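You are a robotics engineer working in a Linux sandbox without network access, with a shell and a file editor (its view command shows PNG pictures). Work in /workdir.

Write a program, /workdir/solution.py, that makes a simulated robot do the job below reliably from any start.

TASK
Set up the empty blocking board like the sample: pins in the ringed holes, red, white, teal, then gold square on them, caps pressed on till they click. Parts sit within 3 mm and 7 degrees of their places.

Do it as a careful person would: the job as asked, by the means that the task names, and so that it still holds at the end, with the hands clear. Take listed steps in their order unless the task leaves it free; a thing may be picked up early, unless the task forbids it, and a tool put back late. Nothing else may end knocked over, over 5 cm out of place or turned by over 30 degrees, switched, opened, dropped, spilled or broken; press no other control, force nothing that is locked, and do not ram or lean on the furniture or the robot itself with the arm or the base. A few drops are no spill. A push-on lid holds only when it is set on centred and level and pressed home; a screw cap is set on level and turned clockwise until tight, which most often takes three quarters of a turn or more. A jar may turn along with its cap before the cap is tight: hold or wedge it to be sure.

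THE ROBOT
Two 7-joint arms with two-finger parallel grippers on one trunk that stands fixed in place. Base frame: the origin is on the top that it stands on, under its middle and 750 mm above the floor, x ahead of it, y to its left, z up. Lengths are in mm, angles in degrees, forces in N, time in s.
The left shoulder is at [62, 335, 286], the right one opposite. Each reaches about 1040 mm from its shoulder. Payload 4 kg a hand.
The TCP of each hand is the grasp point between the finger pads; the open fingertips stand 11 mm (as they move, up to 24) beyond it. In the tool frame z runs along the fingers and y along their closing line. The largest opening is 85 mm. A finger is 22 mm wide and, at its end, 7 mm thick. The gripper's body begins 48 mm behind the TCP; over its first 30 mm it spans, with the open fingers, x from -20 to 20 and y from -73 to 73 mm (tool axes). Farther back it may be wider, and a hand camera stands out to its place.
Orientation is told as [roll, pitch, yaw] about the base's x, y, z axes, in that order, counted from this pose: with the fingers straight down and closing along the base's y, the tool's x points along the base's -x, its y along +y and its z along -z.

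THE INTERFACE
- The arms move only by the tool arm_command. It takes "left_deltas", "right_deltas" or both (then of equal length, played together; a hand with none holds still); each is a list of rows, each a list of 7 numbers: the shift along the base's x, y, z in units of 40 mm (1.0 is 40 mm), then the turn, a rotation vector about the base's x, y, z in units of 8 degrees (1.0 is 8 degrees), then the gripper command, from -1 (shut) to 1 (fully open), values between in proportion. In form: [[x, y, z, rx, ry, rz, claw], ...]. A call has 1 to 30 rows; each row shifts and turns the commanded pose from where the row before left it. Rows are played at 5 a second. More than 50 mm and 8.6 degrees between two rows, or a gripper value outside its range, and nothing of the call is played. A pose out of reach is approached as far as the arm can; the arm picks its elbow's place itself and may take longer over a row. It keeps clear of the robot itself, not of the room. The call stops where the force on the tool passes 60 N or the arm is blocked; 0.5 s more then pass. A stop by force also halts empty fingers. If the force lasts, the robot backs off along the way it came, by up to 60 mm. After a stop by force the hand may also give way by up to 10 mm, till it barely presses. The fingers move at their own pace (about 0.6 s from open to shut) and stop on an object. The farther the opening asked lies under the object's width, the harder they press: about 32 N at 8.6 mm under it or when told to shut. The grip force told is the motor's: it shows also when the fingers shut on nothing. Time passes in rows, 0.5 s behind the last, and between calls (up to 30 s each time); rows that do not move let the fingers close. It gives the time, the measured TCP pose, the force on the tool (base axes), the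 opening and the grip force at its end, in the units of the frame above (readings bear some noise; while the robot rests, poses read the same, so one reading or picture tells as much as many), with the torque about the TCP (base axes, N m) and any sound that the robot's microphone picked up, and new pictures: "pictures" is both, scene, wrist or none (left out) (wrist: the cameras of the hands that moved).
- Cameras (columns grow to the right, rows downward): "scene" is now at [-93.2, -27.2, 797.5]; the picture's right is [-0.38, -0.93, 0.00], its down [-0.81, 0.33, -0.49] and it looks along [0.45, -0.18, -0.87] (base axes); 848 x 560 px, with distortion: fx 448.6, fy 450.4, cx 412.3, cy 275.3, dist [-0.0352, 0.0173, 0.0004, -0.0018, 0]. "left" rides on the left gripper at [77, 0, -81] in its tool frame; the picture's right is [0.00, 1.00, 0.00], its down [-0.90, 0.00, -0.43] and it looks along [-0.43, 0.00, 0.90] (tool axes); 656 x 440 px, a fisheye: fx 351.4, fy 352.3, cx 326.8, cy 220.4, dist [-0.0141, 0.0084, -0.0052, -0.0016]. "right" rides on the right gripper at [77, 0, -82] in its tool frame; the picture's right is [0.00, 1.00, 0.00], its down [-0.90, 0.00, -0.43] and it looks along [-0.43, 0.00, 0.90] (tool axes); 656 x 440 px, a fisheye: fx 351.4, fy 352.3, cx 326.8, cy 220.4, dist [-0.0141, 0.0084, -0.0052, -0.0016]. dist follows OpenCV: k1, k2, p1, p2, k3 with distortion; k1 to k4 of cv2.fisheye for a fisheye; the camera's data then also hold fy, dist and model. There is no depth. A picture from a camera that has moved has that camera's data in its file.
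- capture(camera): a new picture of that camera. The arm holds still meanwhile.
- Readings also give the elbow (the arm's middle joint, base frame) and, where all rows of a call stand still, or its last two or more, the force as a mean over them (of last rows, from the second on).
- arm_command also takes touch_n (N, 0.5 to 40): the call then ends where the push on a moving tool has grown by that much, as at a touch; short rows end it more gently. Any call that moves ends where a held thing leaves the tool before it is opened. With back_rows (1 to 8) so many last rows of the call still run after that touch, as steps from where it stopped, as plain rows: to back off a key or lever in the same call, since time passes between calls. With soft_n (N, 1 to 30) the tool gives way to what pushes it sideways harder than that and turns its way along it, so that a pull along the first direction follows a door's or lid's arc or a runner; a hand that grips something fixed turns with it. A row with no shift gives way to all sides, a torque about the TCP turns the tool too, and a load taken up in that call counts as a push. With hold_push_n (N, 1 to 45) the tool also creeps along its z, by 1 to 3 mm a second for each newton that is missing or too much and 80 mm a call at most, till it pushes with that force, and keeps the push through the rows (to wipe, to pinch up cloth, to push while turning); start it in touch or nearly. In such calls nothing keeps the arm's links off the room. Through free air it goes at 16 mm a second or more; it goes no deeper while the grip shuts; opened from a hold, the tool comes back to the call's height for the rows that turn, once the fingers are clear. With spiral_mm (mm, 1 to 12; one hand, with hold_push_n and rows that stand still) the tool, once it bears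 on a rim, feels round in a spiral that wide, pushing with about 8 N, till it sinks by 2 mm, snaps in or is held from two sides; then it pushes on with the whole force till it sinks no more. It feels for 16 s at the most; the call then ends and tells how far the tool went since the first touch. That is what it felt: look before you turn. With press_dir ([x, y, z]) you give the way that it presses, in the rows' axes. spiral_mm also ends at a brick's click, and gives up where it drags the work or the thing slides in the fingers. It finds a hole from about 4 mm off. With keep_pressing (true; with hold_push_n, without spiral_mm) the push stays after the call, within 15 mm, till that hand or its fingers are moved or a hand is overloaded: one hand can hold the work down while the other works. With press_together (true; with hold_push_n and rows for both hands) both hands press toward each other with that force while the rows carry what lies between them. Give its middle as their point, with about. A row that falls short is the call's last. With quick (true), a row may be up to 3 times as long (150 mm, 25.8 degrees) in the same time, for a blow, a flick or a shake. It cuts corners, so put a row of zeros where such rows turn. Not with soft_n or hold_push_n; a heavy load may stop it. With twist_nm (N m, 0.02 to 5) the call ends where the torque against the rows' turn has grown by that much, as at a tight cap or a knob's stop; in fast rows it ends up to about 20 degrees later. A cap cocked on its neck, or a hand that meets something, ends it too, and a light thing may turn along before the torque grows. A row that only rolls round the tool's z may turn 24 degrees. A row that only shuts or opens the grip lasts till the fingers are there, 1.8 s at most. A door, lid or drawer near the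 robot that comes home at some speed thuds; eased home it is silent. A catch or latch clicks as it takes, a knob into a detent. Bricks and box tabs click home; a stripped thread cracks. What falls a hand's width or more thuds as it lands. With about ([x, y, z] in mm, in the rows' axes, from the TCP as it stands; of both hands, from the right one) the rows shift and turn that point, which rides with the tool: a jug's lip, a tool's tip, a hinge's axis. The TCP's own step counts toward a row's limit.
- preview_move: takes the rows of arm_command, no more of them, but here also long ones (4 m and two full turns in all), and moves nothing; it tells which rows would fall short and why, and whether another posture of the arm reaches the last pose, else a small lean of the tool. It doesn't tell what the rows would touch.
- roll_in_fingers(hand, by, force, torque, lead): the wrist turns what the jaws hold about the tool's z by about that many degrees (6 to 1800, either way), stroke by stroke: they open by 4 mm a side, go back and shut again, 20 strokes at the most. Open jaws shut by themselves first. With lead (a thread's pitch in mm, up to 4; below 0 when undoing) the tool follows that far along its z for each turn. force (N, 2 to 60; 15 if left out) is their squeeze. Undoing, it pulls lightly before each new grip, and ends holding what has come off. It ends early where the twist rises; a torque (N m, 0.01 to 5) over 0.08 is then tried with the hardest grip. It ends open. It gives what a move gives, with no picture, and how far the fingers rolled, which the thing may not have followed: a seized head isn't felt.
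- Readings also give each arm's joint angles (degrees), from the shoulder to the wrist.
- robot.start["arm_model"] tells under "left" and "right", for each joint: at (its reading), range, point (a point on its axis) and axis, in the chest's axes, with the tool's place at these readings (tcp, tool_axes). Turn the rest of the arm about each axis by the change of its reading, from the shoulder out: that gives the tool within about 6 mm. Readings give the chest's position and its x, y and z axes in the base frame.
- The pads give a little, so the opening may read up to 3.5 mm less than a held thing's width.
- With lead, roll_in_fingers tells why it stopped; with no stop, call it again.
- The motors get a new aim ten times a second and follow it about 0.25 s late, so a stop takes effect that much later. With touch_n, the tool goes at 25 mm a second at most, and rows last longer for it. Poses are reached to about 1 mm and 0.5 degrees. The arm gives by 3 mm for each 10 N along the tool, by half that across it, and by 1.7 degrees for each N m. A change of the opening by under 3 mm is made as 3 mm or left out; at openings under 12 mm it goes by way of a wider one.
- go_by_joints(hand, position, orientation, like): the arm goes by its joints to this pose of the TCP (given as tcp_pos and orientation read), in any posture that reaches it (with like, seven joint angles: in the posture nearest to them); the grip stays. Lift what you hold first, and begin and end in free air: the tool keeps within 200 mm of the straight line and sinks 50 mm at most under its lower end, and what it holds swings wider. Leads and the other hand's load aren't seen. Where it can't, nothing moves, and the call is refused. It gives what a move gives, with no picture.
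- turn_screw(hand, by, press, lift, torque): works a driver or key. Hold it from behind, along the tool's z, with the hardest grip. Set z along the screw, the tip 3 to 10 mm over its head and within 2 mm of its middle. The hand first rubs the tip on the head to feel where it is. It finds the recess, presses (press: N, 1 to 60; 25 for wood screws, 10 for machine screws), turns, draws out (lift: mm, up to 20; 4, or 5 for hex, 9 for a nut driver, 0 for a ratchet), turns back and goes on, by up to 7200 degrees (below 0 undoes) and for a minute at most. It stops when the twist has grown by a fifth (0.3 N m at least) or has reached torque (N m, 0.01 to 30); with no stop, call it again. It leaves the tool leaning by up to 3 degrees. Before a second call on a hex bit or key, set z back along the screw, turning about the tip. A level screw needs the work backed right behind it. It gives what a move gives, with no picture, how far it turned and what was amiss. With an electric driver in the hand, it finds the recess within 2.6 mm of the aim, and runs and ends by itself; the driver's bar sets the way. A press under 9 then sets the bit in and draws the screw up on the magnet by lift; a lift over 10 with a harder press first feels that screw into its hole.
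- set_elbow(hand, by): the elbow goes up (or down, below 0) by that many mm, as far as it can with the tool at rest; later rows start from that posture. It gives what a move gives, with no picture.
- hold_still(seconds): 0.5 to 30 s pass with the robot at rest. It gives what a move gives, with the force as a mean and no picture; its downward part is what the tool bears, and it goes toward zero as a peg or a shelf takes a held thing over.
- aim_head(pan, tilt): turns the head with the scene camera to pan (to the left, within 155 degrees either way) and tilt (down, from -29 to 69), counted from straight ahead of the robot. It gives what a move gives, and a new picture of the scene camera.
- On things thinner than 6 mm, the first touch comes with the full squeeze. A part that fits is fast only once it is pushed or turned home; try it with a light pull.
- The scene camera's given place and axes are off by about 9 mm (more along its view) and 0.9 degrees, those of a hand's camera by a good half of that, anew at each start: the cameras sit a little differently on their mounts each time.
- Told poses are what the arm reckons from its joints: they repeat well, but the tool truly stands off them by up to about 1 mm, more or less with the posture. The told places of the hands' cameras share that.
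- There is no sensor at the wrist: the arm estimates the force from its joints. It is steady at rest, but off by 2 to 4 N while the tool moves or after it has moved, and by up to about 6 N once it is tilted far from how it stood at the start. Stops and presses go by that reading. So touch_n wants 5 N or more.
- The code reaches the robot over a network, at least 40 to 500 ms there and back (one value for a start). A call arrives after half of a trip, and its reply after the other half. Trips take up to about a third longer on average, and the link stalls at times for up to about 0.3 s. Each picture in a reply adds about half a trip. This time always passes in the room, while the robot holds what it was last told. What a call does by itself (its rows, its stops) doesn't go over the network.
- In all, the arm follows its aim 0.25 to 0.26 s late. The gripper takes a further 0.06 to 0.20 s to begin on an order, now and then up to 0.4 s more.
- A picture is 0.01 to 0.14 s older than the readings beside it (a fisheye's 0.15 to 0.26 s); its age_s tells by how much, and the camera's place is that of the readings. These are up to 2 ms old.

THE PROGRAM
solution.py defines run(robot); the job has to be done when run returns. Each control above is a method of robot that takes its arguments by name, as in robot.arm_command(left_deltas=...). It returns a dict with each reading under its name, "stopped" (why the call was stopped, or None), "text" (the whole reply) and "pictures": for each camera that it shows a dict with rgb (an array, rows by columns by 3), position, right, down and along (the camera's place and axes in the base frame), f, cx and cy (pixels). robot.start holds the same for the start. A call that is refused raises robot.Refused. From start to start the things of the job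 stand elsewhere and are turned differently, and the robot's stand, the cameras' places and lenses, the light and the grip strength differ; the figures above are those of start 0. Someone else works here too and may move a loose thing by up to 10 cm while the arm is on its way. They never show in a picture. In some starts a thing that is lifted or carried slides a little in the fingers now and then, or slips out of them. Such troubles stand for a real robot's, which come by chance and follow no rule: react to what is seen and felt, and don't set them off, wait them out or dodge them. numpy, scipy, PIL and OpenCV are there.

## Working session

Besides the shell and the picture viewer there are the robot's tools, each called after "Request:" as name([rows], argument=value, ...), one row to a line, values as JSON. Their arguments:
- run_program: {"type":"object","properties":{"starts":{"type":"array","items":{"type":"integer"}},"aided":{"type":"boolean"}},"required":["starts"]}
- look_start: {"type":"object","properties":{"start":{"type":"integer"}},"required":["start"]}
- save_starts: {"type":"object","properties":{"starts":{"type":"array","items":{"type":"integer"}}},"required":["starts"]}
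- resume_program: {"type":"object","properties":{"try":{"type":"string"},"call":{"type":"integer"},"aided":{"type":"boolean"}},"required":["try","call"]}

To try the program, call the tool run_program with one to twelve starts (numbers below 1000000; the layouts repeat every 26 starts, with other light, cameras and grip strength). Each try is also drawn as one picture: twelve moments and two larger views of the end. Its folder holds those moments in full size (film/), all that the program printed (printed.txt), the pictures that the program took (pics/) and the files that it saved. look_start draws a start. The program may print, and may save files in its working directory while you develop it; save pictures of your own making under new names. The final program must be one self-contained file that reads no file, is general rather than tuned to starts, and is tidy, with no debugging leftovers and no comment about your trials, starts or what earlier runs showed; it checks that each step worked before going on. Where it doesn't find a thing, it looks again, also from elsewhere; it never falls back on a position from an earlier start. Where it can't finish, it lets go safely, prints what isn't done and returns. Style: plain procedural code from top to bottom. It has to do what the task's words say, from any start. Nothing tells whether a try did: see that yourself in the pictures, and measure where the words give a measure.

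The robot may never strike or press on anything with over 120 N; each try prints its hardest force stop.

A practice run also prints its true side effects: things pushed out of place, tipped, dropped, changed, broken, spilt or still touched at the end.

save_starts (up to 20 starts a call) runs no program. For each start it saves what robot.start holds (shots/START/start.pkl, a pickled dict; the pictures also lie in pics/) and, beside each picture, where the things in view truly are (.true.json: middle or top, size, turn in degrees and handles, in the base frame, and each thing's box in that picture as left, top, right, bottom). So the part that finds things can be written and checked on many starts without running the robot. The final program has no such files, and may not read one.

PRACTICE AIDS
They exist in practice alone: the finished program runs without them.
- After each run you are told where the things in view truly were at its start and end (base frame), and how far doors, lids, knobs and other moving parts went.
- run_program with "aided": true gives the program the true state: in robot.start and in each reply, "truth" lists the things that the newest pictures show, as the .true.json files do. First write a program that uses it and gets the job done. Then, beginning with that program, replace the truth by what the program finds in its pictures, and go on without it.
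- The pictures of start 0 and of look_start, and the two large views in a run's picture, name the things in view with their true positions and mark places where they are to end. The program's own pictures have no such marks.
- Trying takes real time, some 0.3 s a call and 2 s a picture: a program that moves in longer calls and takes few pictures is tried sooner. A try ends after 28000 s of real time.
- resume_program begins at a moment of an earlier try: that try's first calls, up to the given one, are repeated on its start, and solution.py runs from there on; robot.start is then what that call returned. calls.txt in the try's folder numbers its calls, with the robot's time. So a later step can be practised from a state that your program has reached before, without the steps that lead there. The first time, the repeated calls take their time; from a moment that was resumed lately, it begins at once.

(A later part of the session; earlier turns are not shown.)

```bash
cd /workdir && cat t34.py; ls runs/037_start707/pics | grep -v json | head -60 | tr '\n' ' '; echo; ls runs/037_start712/pics | grep -v json | head -60 | tr '\n' ' '; cat src/m_motion.py
```

```text
from dev import *
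def pics(run):
    out=[]
    for f in sorted(glob.glob(f'runs/{run}/pics/*right.png')):
        j=json.load(open(f[:-4]+'.json')); j['rgb']=cv2.imread(f)[...,::-1].copy(); out.append((f.split('/')[-1],j))
    return out
if __name__=='__main__':
  ims=[]
  for run in ('031_start609','031_start612'):
    P=pics(run); print(len(P),[p[0][:3] for p in P])
    ims.append(np.hstack([cv2.resize(p['rgb'],None,fx=.5,fy=.5,interpolation=cv2.INTER_AREA) for _,p in P[10:14]]))
    ims.append(np.hstack([cv2.resize(p['rgb'],None,fx=.5,fy=.5,interpolation=cv2.INTER_AREA) for _,p in P[14:18]]))
  save('/tmp/a.png',np.vstack(ims))
000_left.png 000_right.png 000_scene.png 007_right.png 012_right.png 017_right.png 021_right.png 024_right.png 028_right.png 031_right.png 035_right.png 038_right.png 043_right.png 048_right.png 052_right.png 057_right.png 062_right.png 067_right.png 078_right.png 086_right.png 099_right.png 110_right.png 118_right.png 131_right.png 145_right.png 156_right.png 163_right.png 177_right.png 187_right.png 194_right.png 207_right.png 213_right.png 219_right.png 228_right.png 232_right.png 236_right.png 243_right.png 252_right.png 256_right.png 260_right.png 267_right.png 276_right.png 280_right.png 285_right.png 291_right.png 300_right.png 304_right.png 308_right.png 313_right.png 318_right.png 322_right.png 326_right.png 331_right.png 338_right.png 347_right.png 352_right.png 359_right.png 376_right.png 380_right.png 385_right.png 
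000_left.png 000_right.png 000_scene.png 007_right.png 012_right.png 017_right.png 021_right.png 024_right.png 028_right.png 031_right.png 036_right.png 040_right.png 045_right.png 049_right.png 054_right.png 058_right.png 063_right.png 068_right.png 079_right.png 087_right.png 100_right.png 110_right.png 118_right.png 132_right.png 142_right.png 150_right.png 162_right.png 176_right.png 184_right.png 188_right.png 191_right.png 195_right.png 209_right.png 210_right.png 215_right.png 219_right.png 224_right.png 243_right.png 250_right.png 268_right.png 274_right.png 280_right.png 289_right.png 293_right.png 299_right.png 306_right.png 315_right.png 319_right.png 323_right.png 330_right.png 339_right.png 343_right.png 347_right.png 354_right.png 363_right.png 367_right.png 371_right.png 375_right.png 381_right.png 387_right.png 

# ------------------------------------------------------------------ motion

SHOULDER = np.array([62.0, -335.0, 286.0])
UPPER_ARM, FOREARM, WRIST = 421.0, 314.0, 310.0
SWIVELS = np.radians(np.arange(-50, 51, 10.0))[:, None]
EYE, SIGHT = np.array([77.0, 0.0, -82.0]), np.array([-0.43, 0.0, 0.9])
HOME = np.array([460.0, -230.0, 280.0]), np.array([0.0, 0.0, 180.0])
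PARKED = np.array([420.0, 335.0, 340.0])    # the other hand
TALLEST, SAG = 80.0, 55.0
HANG = {None: 25.0, 'pin': 68.0, 'square': 32.0, 'cap': 28.0}    # how far hand and load reach under the TCP
HELD_WIDTHS = {'pin': (3.5, 9.0), 'square': (50.0, 62.0), 'cap': (11.0, 19.0)}


class Missed(Exception):
    """A step did not come out as it should."""


class Stuck(Missed):
    """The arm can't get there from its present posture."""


def stance(yaw, pitch=0.0, roll=0.0):
    """An attitude, with its yaw inside the span that the wrist turns through."""
    return np.array([roll, pitch, (yaw - 10.0) % 360 + 10.0])


def attitude_of(axes):
    roll, pitch, yaw = Rotation.from_matrix(axes @ DOWN).as_euler('xyz', degrees=True)
    return stance(yaw, pitch, roll)


def azimuth(place):
    return bearing(place[:2] - SHOULDER[:2])


def within_reach(place, attitude):
    wrist = place - WRIST * tool_axes(attitude)[:, 2]
    return 262 < np.linalg.norm(wrist - SHOULDER) < 724 and apart(wrist, PARKED) > 180


def twist(start, end, axis):
    return np.degrees(np.arctan2((np.cross(start, end) * axis).sum(-1), (start * end).sum(-1)))


def posture(place, attitude):
    """The easiest elbow-up posture for a pose: its strain (1 with the wrist at its ends), joint angles and elbow."""
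    axes = tool_axes(attitude)
    span = place - WRIST * axes[:, 2] - SHOULDER
    length, way = np.linalg.norm(span), unit(span)
    along = min((UPPER_ARM ** 2 - FOREARM ** 2 + length ** 2) / (2 * length), UPPER_ARM - 1)
    side = unit(np.cross(UP, way))
    out = np.cos(SWIVELS) * np.cross(way, side) + np.sin(SWIVELS) * side
    elbows = along * way + np.sqrt(UPPER_ARM ** 2 - along ** 2) * out
    upper, fore = unit(elbows), unit(span - elbows)
    second, fourth, sixth = unit(np.cross(UP, upper)), unit(np.cross(upper, fore)), unit(np.cross(fore, axes[:, 2]))
    second *= np.sign(second @ side + 1e-9)[:, None]
    joints = np.stack([twist(heading(90), second, UP), twist(UP, upper, second), twist(second, fourth, -upper),
                       twist(upper, fore, fourth), twist(fourth, sixth, -fore), twist(fore, axes[:, 2], sixth),
                       twist(sixth, -axes[:, 1], -axes[:, 2])], -1)
    strains = (np.abs(joints[:, 4:]) / [175, 117, 175]).max(-1)
    best = np.argmin(strains ** 6 + 0.5 * SWIVELS[:, 0] ** 2)
    return strains[best], joints[best], SHOULDER + elbows[best]


def strain(place, attitude):
    return posture(place, attitude)[0] if within_reach(place, attitude) else np.inf


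def heard(reply):
    """Keep a reply's readings."""
    roll, pitch, yaw = reply['right_orientation']
    before = S['attitude'][2]
    S['at'] = np.array(reply['right_tcp_pos'], float)
    S['attitude'] = np.array([roll, pitch, before + wrap(yaw - before)])
    S['axes'] = tool_axes(S['attitude'])
    S['force'] = np.array(reply['right_force'], float)
    S['elbow'] = np.array(reply['right_elbow'], float)
    S['width'] = reply['right_gripper_width']
    S['sounds'] += reply.get('heard') or ''
    return reply


def forget_aim():
    S['aim'] = (S['at'], S['attitude'])


def rows_between(start, end, claw, pace, spin):
    shift, change = end[0] - start[0], end[1] - start[1]
    span = np.hypot(change[1], abs(change[0]) + abs(change[2]))
    count = int(max(np.ceil(np.linalg.norm(shift) / pace), np.ceil(span / spin)))
    axes = [tool_axes(start[1] + change * k / max(count, 1)) for k in range(count + 1)]
    return [[*map(float, shift / count / 40), *map(float, turn_between(a, b) / 8), claw]
            for a, b in zip(axes, axes[1:])]


def rows_through(poses, pace, spin):
    return [row for a, b in zip(poses, poses[1:]) for row in rows_between(a, b, S['claw'], pace, spin)]


def still(count):
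    return [[0.0] * 6 + [S['claw']]] * count


def play(rows, **options):
    """Play rows on the working arm, under half a turn in each call; gives why it stopped, or None."""
    for first in range(0, len(rows), 21):
        try:
            reply = heard(S['robot'].arm_command(right_deltas=rows[first:first + 21], **options))
        except S['robot'].Refused:
            forget_aim()
            raise Stuck('a move was refused')
        if reply['stopped']:
            forget_aim()
            if S['held']:
                check_held()
            return reply['stopped']
    return None


def still_held():
    """Whether the jaws still hold what they took."""
    if S['held'] and not HELD_WIDTHS[S['held']][0] < S['width'] < HELD_WIDTHS[S['held']][1]:
        S.update(held=None, lost=S['at'], caps=[])
    return S['held'] is not None


def check_held():
    thing = S['held']
    if not still_held():
        raise Missed(f'the {thing} is not in the hand')


def arrived(place, attitude):
    return np.linalg.norm(S['at'] - place) < 6 and np.abs(S['attitude'] - attitude).max() < 3


def path(poses, pace=40.0, rest=0):
    """Go through poses (place, attitude), pace mm a row at most, then rest for some rows."""
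    place, attitude = poses[-1]
    for stops in (poses, poses[-1:]):
        if play(rows_through([S['aim']] + stops, pace, 8.2) + still(rest)):
            raise Missed('the arm was stopped on its way')
        if arrived(place, attitude):
            settled = 0.4 * (rest >= 2)
            S['aim'] = (place + settled * (S['at'] - place), attitude + settled * (S['attitude'] - attitude))
            return
        forget_aim()
        if np.linalg.norm(S['at'] - place) > 30 or np.linalg.norm(S['force']) > 9:
            break
    raise Stuck('the arm fell short')


def move(place, attitude=None, **options):
    path([(np.array(place, float), S['aim'][1] if attitude is None else attitude)], **options)


def push(place, force, pace):
    """Go straight toward a place; True if the push on the tool grew by that force on the way."""
    start, attitude = S['aim']
    end = S['aim'] = (np.array(place, float), attitude)
    stopped = play(rows_through([(start, attitude), end], pace, 8.2), touch_n=force)
    if stopped and 'as much as was asked' in stopped:
        way = unit(end[0] - start)
        S['aim'] = (start + way * ((S['at'] - start) @ way), attitude)
    return stopped is not None


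def feel(place, force, pace):
    """Go straight toward a place; True if the tool met something. The force reading wavers, so a touch has to repeat."""
    stop = None
    for _ in range(5):
        if not push(place, force, pace):
            return False
        if stop is not None and np.linalg.norm(S['at'] - stop) < 1.5:
            break
        stop = S['at']
    return True


def thread(mouth, attitude, sink, step=0.0):
    """Lower the held thing until its point is sink mm into a mouth; False if it doesn't go in.

    With a step, it is lifted after a miss and tried that far beside."""
    offsets = [np.zeros(2)] + ([*step * circle(6), *2 * step * circle(12)] if step else [])
    stops = []
    for _ in range(len(offsets)):
        offset = offsets.pop(0)
        place, _ = holding_at(mouth + np.r_[offset, 0], attitude, S['point'])
        move(place + 13 * UP, attitude, pace=20, rest=3)
        S['sounds'] = ''
        met = feel(place - sink * UP, 6, 2.0)
        stop = S['at'][2] - place[2]
        print('thread', offset, met, stop, S['sounds'])
        if not met or 'snap' in S['sounds'] or stop < max([0] + [height for height, _ in stops]) - 0.7 * sink:
            return True
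        stops.append((stop, offset))
        offsets[:0] = [spot for height, spot in stops if height < stop - 0.7 * sink][:1]
        move(np.r_[S['aim'][0][:2], place[2] + 13], pace=10)
    return False


def clear_height():
    """The TCP's height at which the hand and its load pass over everything."""
    return TALLEST + 10 + HANG[S['held']]


def rise(more=0.0):
    place = S['aim'][0]
    if place[2] < clear_height() + more - 1:
        move([place[0], place[1], clear_height() + more], pace=20)


def route(start, end):
    """Poses that lead up, across and down to a pose, as low as the arm's reach allows."""
    for extra in (0, 40, 80, 140, 0):
        a, b = [(np.r_[place[:2], max(place[2], clear_height() + extra)], attitude) for place, attitude in (start, end)]
        if all(within_reach(a[0] + t * (b[0] - a[0]), a[1] + t * (b[1] - a[1])) for t in np.linspace(0, 1, 15)):
            break
    return [a, b, end]


def rehearse(poses):
    """What the arm would fall short of on a way through these poses; empty if nothing."""
    pace, spin = 60.0, 12.0
    while len(rows_through([S['aim']] + poses, pace, spin)) > 30:
        pace, spin = 1.2 * pace, 1.2 * spin
    text = S['robot'].preview_move(right_deltas=rows_through([S['aim']] + poses, pace, spin) or still(1))['text']
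    return text if 'would fall short' in text else ''


def swing(place, attitude):
    """Go by the joints into the easiest posture for a pose; False if the arm finds no way."""
    try:
        reply = heard(S['robot'].go_by_joints(hand='right', position=place.tolist(), orientation=wrap(attitude).tolist(),
                                              like=posture(place, attitude)[1].tolist()))
    except S['robot'].Refused:
        print('refused', place, attitude)
        return False
    S['attitude'][2] = attitude[2] + wrap(S['attitude'][2] - attitude[2])
    forget_aim()
    if S['held']:
        check_held()
    if reply['stopped']:
        raise Missed('the arm was stopped on its way')
    return True


def toward_home(pose, share):
    return [now + share * (home - now) for now, home in zip(pose, HOME)]


def travel(place, attitude, rest=3):
    """Go to a pose over the top of everything: in a line where that keeps the elbow up, else by the joints."""
    poses = route(S['aim'], (place, attitude))
    sagged = np.linalg.norm(S['elbow'] - posture(*S['aim'])[2]) > 110
    try:
        if sagged or abs(attitude[2] - S['aim'][1][2]) > 70 or rehearse(poses):
            rise(SAG)
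            above = np.r_[place[:2], max(place[2], clear_height() + SAG)], attitude
            for share in (0.0, 0.3, 0.6):
                via = toward_home(above, share)
                if swing(*via) or swing(*HOME) and swing(*via):
                    break
                move(*toward_home(S['aim'], 0.35))
            else:
                raise Stuck('the arm found no way')
            poses = [above] * (share > 0) + [(place, attitude)]
        path(poses, rest=rest)
    except Missed:
        S['failed'].append((place, attitude))
        raise


def alike(a, b):
    return apart(a[0], b[0]) < 8 and np.abs(a[1] - b[1]).max() < 7


def best_plan(plans):
    """The poses of the cheapest of some plans (cost, poses) that the arm can take with ease and that has not failed."""
    rated = []
    for cost, poses in plans:
        strains = np.array([strain(*pose) for pose in poses])
        if strains.max() < 0.97:
            failures = sum(alike(pose, other) for pose in poses for other in S['failed'])
            rated.append((cost + 4 * (strains ** 6).sum() + 4 * failures, poses))
    for _, poses in sorted(rated, key=lambda plan: plan[0])[:14]:
        trouble = rehearse(route(S['aim'], poses[0]))
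        if not trouble or 'another posture of the arm reaches' in trouble:
            return poses
    raise Stuck('no way was found to reach the place')


def close_in(pose, what):
    """Lower the open fingers round a thing."""
    feel(pose[0], 8, 6)
    if np.linalg.norm(S['at'] - pose[0]) > 2.5 or np.abs(S['attitude'] - pose[1]).max() > 2:
        S['failed'].append(pose)
        raise Missed(f'the fingers did not get round the {what}')


def set_opening(opening):
    """The opening that the fingers take along with the next rows."""
    S['claw'] = float(np.clip(opening / 42.5 - 1, -1, 1))


def grip(opening):
    set_opening(opening)
    play(still(1))


def take(thing, opening, point, axis, over=None):
    """Shut the fingers on a thing. Note a point and an axis of it in the hand, and the attitude for setting it down."""
    grip(opening)
    if not HELD_WIDTHS[thing][0] < S['width'] < HELD_WIDTHS[thing][1]:
        raise Missed(f'the fingers did not get hold of the {thing}')
    axis = axis @ S['axes']
    axis = unit(axis * ([1, 0, 1] if abs(axis[1]) < 0.8 else [0, 1, 0]))
    S.update(held=thing, point=(point - S['at']) @ S['axes'] * [1, 0, 1], axis=axis, over=over, origin=S['aim'], misses=0)


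def release(opening):
    check_held()
    grip(opening)
    S['held'] = None


def tip_reach(opening):
    """How far the fingertips stand beyond the TCP."""
    return np.sqrt(57.5 ** 2 - (opening / 2 - 5.7) ** 2) - 33.0


def hold_point(attitude, width, opening, depth):
    """Where in the tool's frame a thing's middle lies if the fingertips reach depth mm below it."""
    up = tool_axes(attitude)[2]
    point = np.array([-11 * np.clip(up[0] / 0.707, -1, 1), 0, tip_reach(width)])
    lowest = tip_reach(width) * up[2] - 11 * abs(up[0]) - (opening / 2 + 7) * abs(up[1])
    way = up * [1, 0, 1]
    return point + way * (lowest + depth - point @ up) / (way @ up)


def holding_at(middle, attitude, point):
    """The pose that has a point of the tool's frame at a place."""
    return np.asarray(middle[:3], float) - tool_axes(attitude) @ point, attitude


def raised(pose, by):
    return pose[0] + by * UP, pose[1]
```

```bash
cd /workdir && cat > t40.py <<'E'
import sys,glob,cv2,numpy as np
def sheet(run,nums,out):
    ims=[]
    for n in nums:
        im=cv2.imread(f'runs/{run}/pics/{n:03d}_right.png'); im=cv2.resize(im,None,fx=.6,fy=.6,interpolation=cv2.INTER_AREA)
        cv2.putText(im,f'{run[-3:]}:{n}',(5,18),0,.6,(0,255,255),2); ims.append(im)
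    return ims
rows=[]
for a in sys.argv[1:]:
    run,nums=a.split(':'); rows+=sheet(run,[int(x) for x in nums.split(',')],None)
while len(rows)%4: rows.append(rows[0]*0)
cv2.imwrite('/tmp/a.png',np.vstack([np.hstack(rows[i:i+4]) for i in range(0,len(rows),4)]))
E
python t40.py 037_start707:48,52,57,62,67,78,86,99 037_start712:162,176,184,188,191,195,209,219; awk '$1>=56 && $1<=70' runs/037_start707/calls.txt; cat runs/037_start707/printed.txt
```

```text
56 92.9 s capture
57 94.0 s preview_move
58 96.0 s arm_command
59 97.8 s arm_command
60 98.8 s arm_command
61 99.7 s arm_command
62 100.9 s arm_command
63 101.1 s preview_move
64 103.7 s arm_command
65 103.9 s capture
66 105.7 s arm_command
67 108.0 s arm_command
68 109.1 s arm_command
69 110.0 s arm_command
70 110.2 s preview_move
Trying again: the pin is not in the hand.
Done: the board is set up like the sample.
```

View /tmp/a.png

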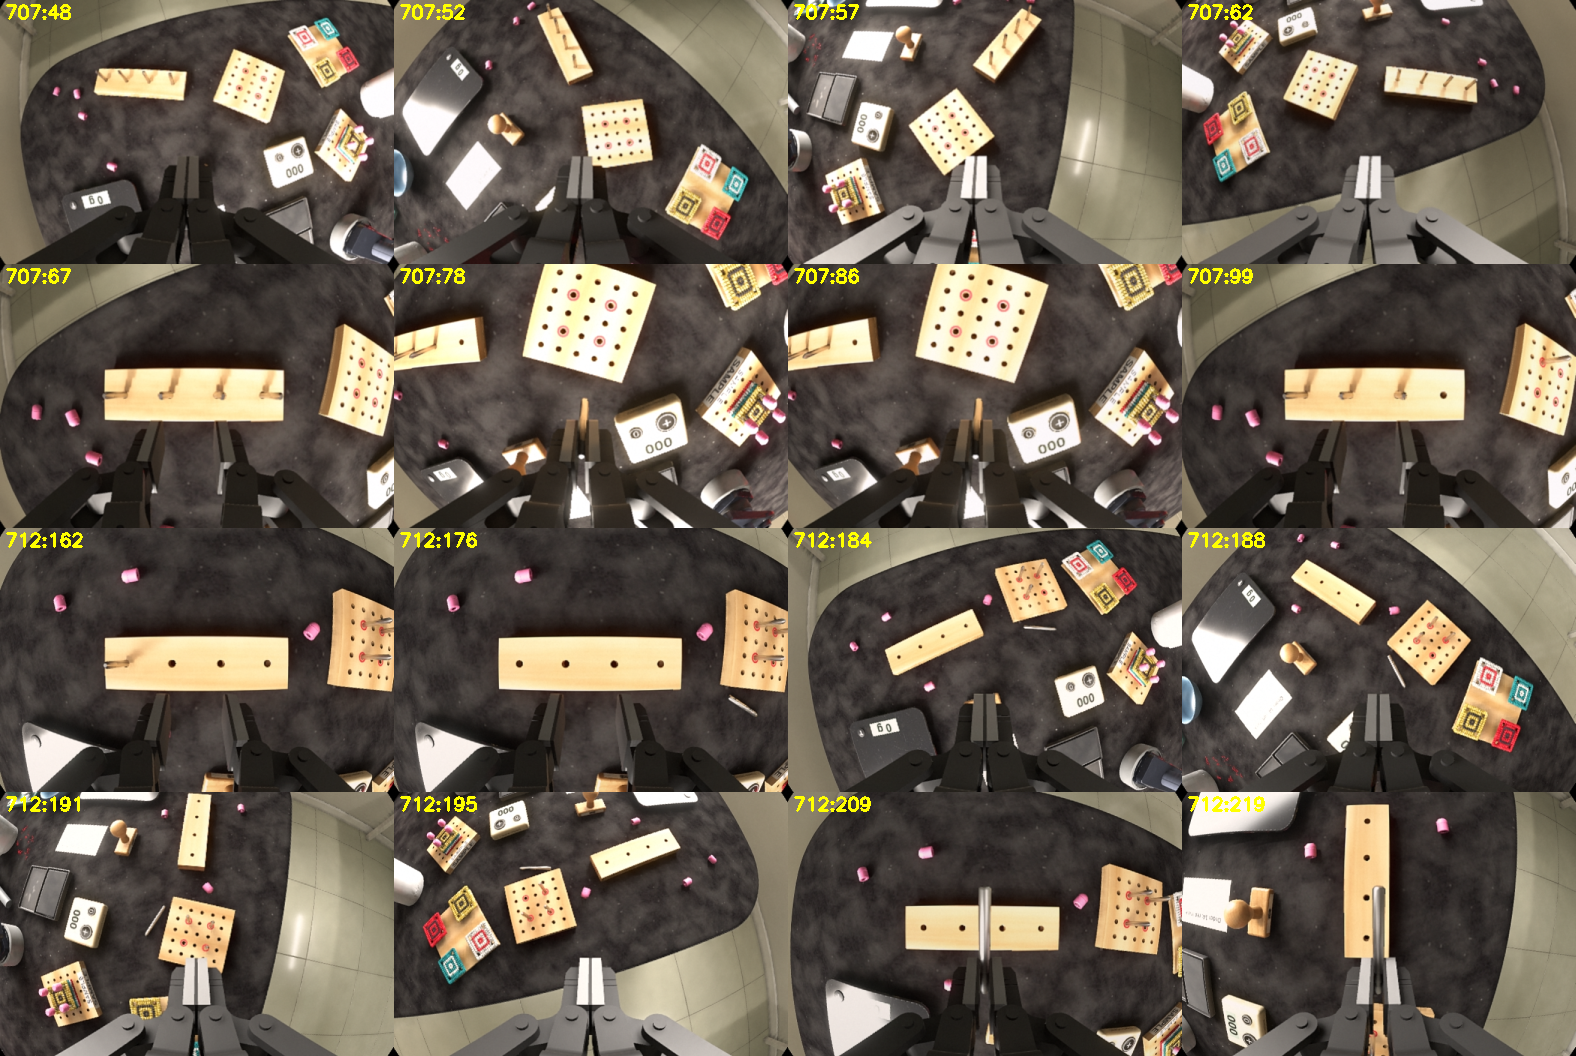

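```bash
cd /workdir && python t40.py 037_start707:118,131,145,156,163,177,187,194; for s in 703 705 706 709; do echo $s; ls runs/037_start$s/pics | grep -v json | sed 's/_right.png//' | tail -42 | tr '\n' ' '; echo; done
```

```text
703
270 276 285 290 295 299 303 310 319 324 332 343 347 353 359 368 371 378 390 394 398 403 408 414 424 427 434 451 455 459 465 469 473 477 481 485 491 501 508 513 520 537 
705
288 293 300 310 314 318 322 328 334 344 347 354 371 375 380 387 394 400 407 414 419 426 443 447 451 457 465 469 477 494 499 503 507 512 520 524 530 536 544 549 556 571 
706
244 250 256 265 269 275 281 290 294 298 302 308 314 322 327 334 346 350 355 363 370 375 382 394 398 403 411 418 422 430 446 450 456 465 469 473 478 486 490 495 505 520 
709
271 275 283 293 297 301 305 311 316 320 324 328 332 339 349 352 358 375 379 383 391 399 402 409 421 426 431 435 442 451 454 460 478 483 487 491 496 502 511 514 520 537 
```

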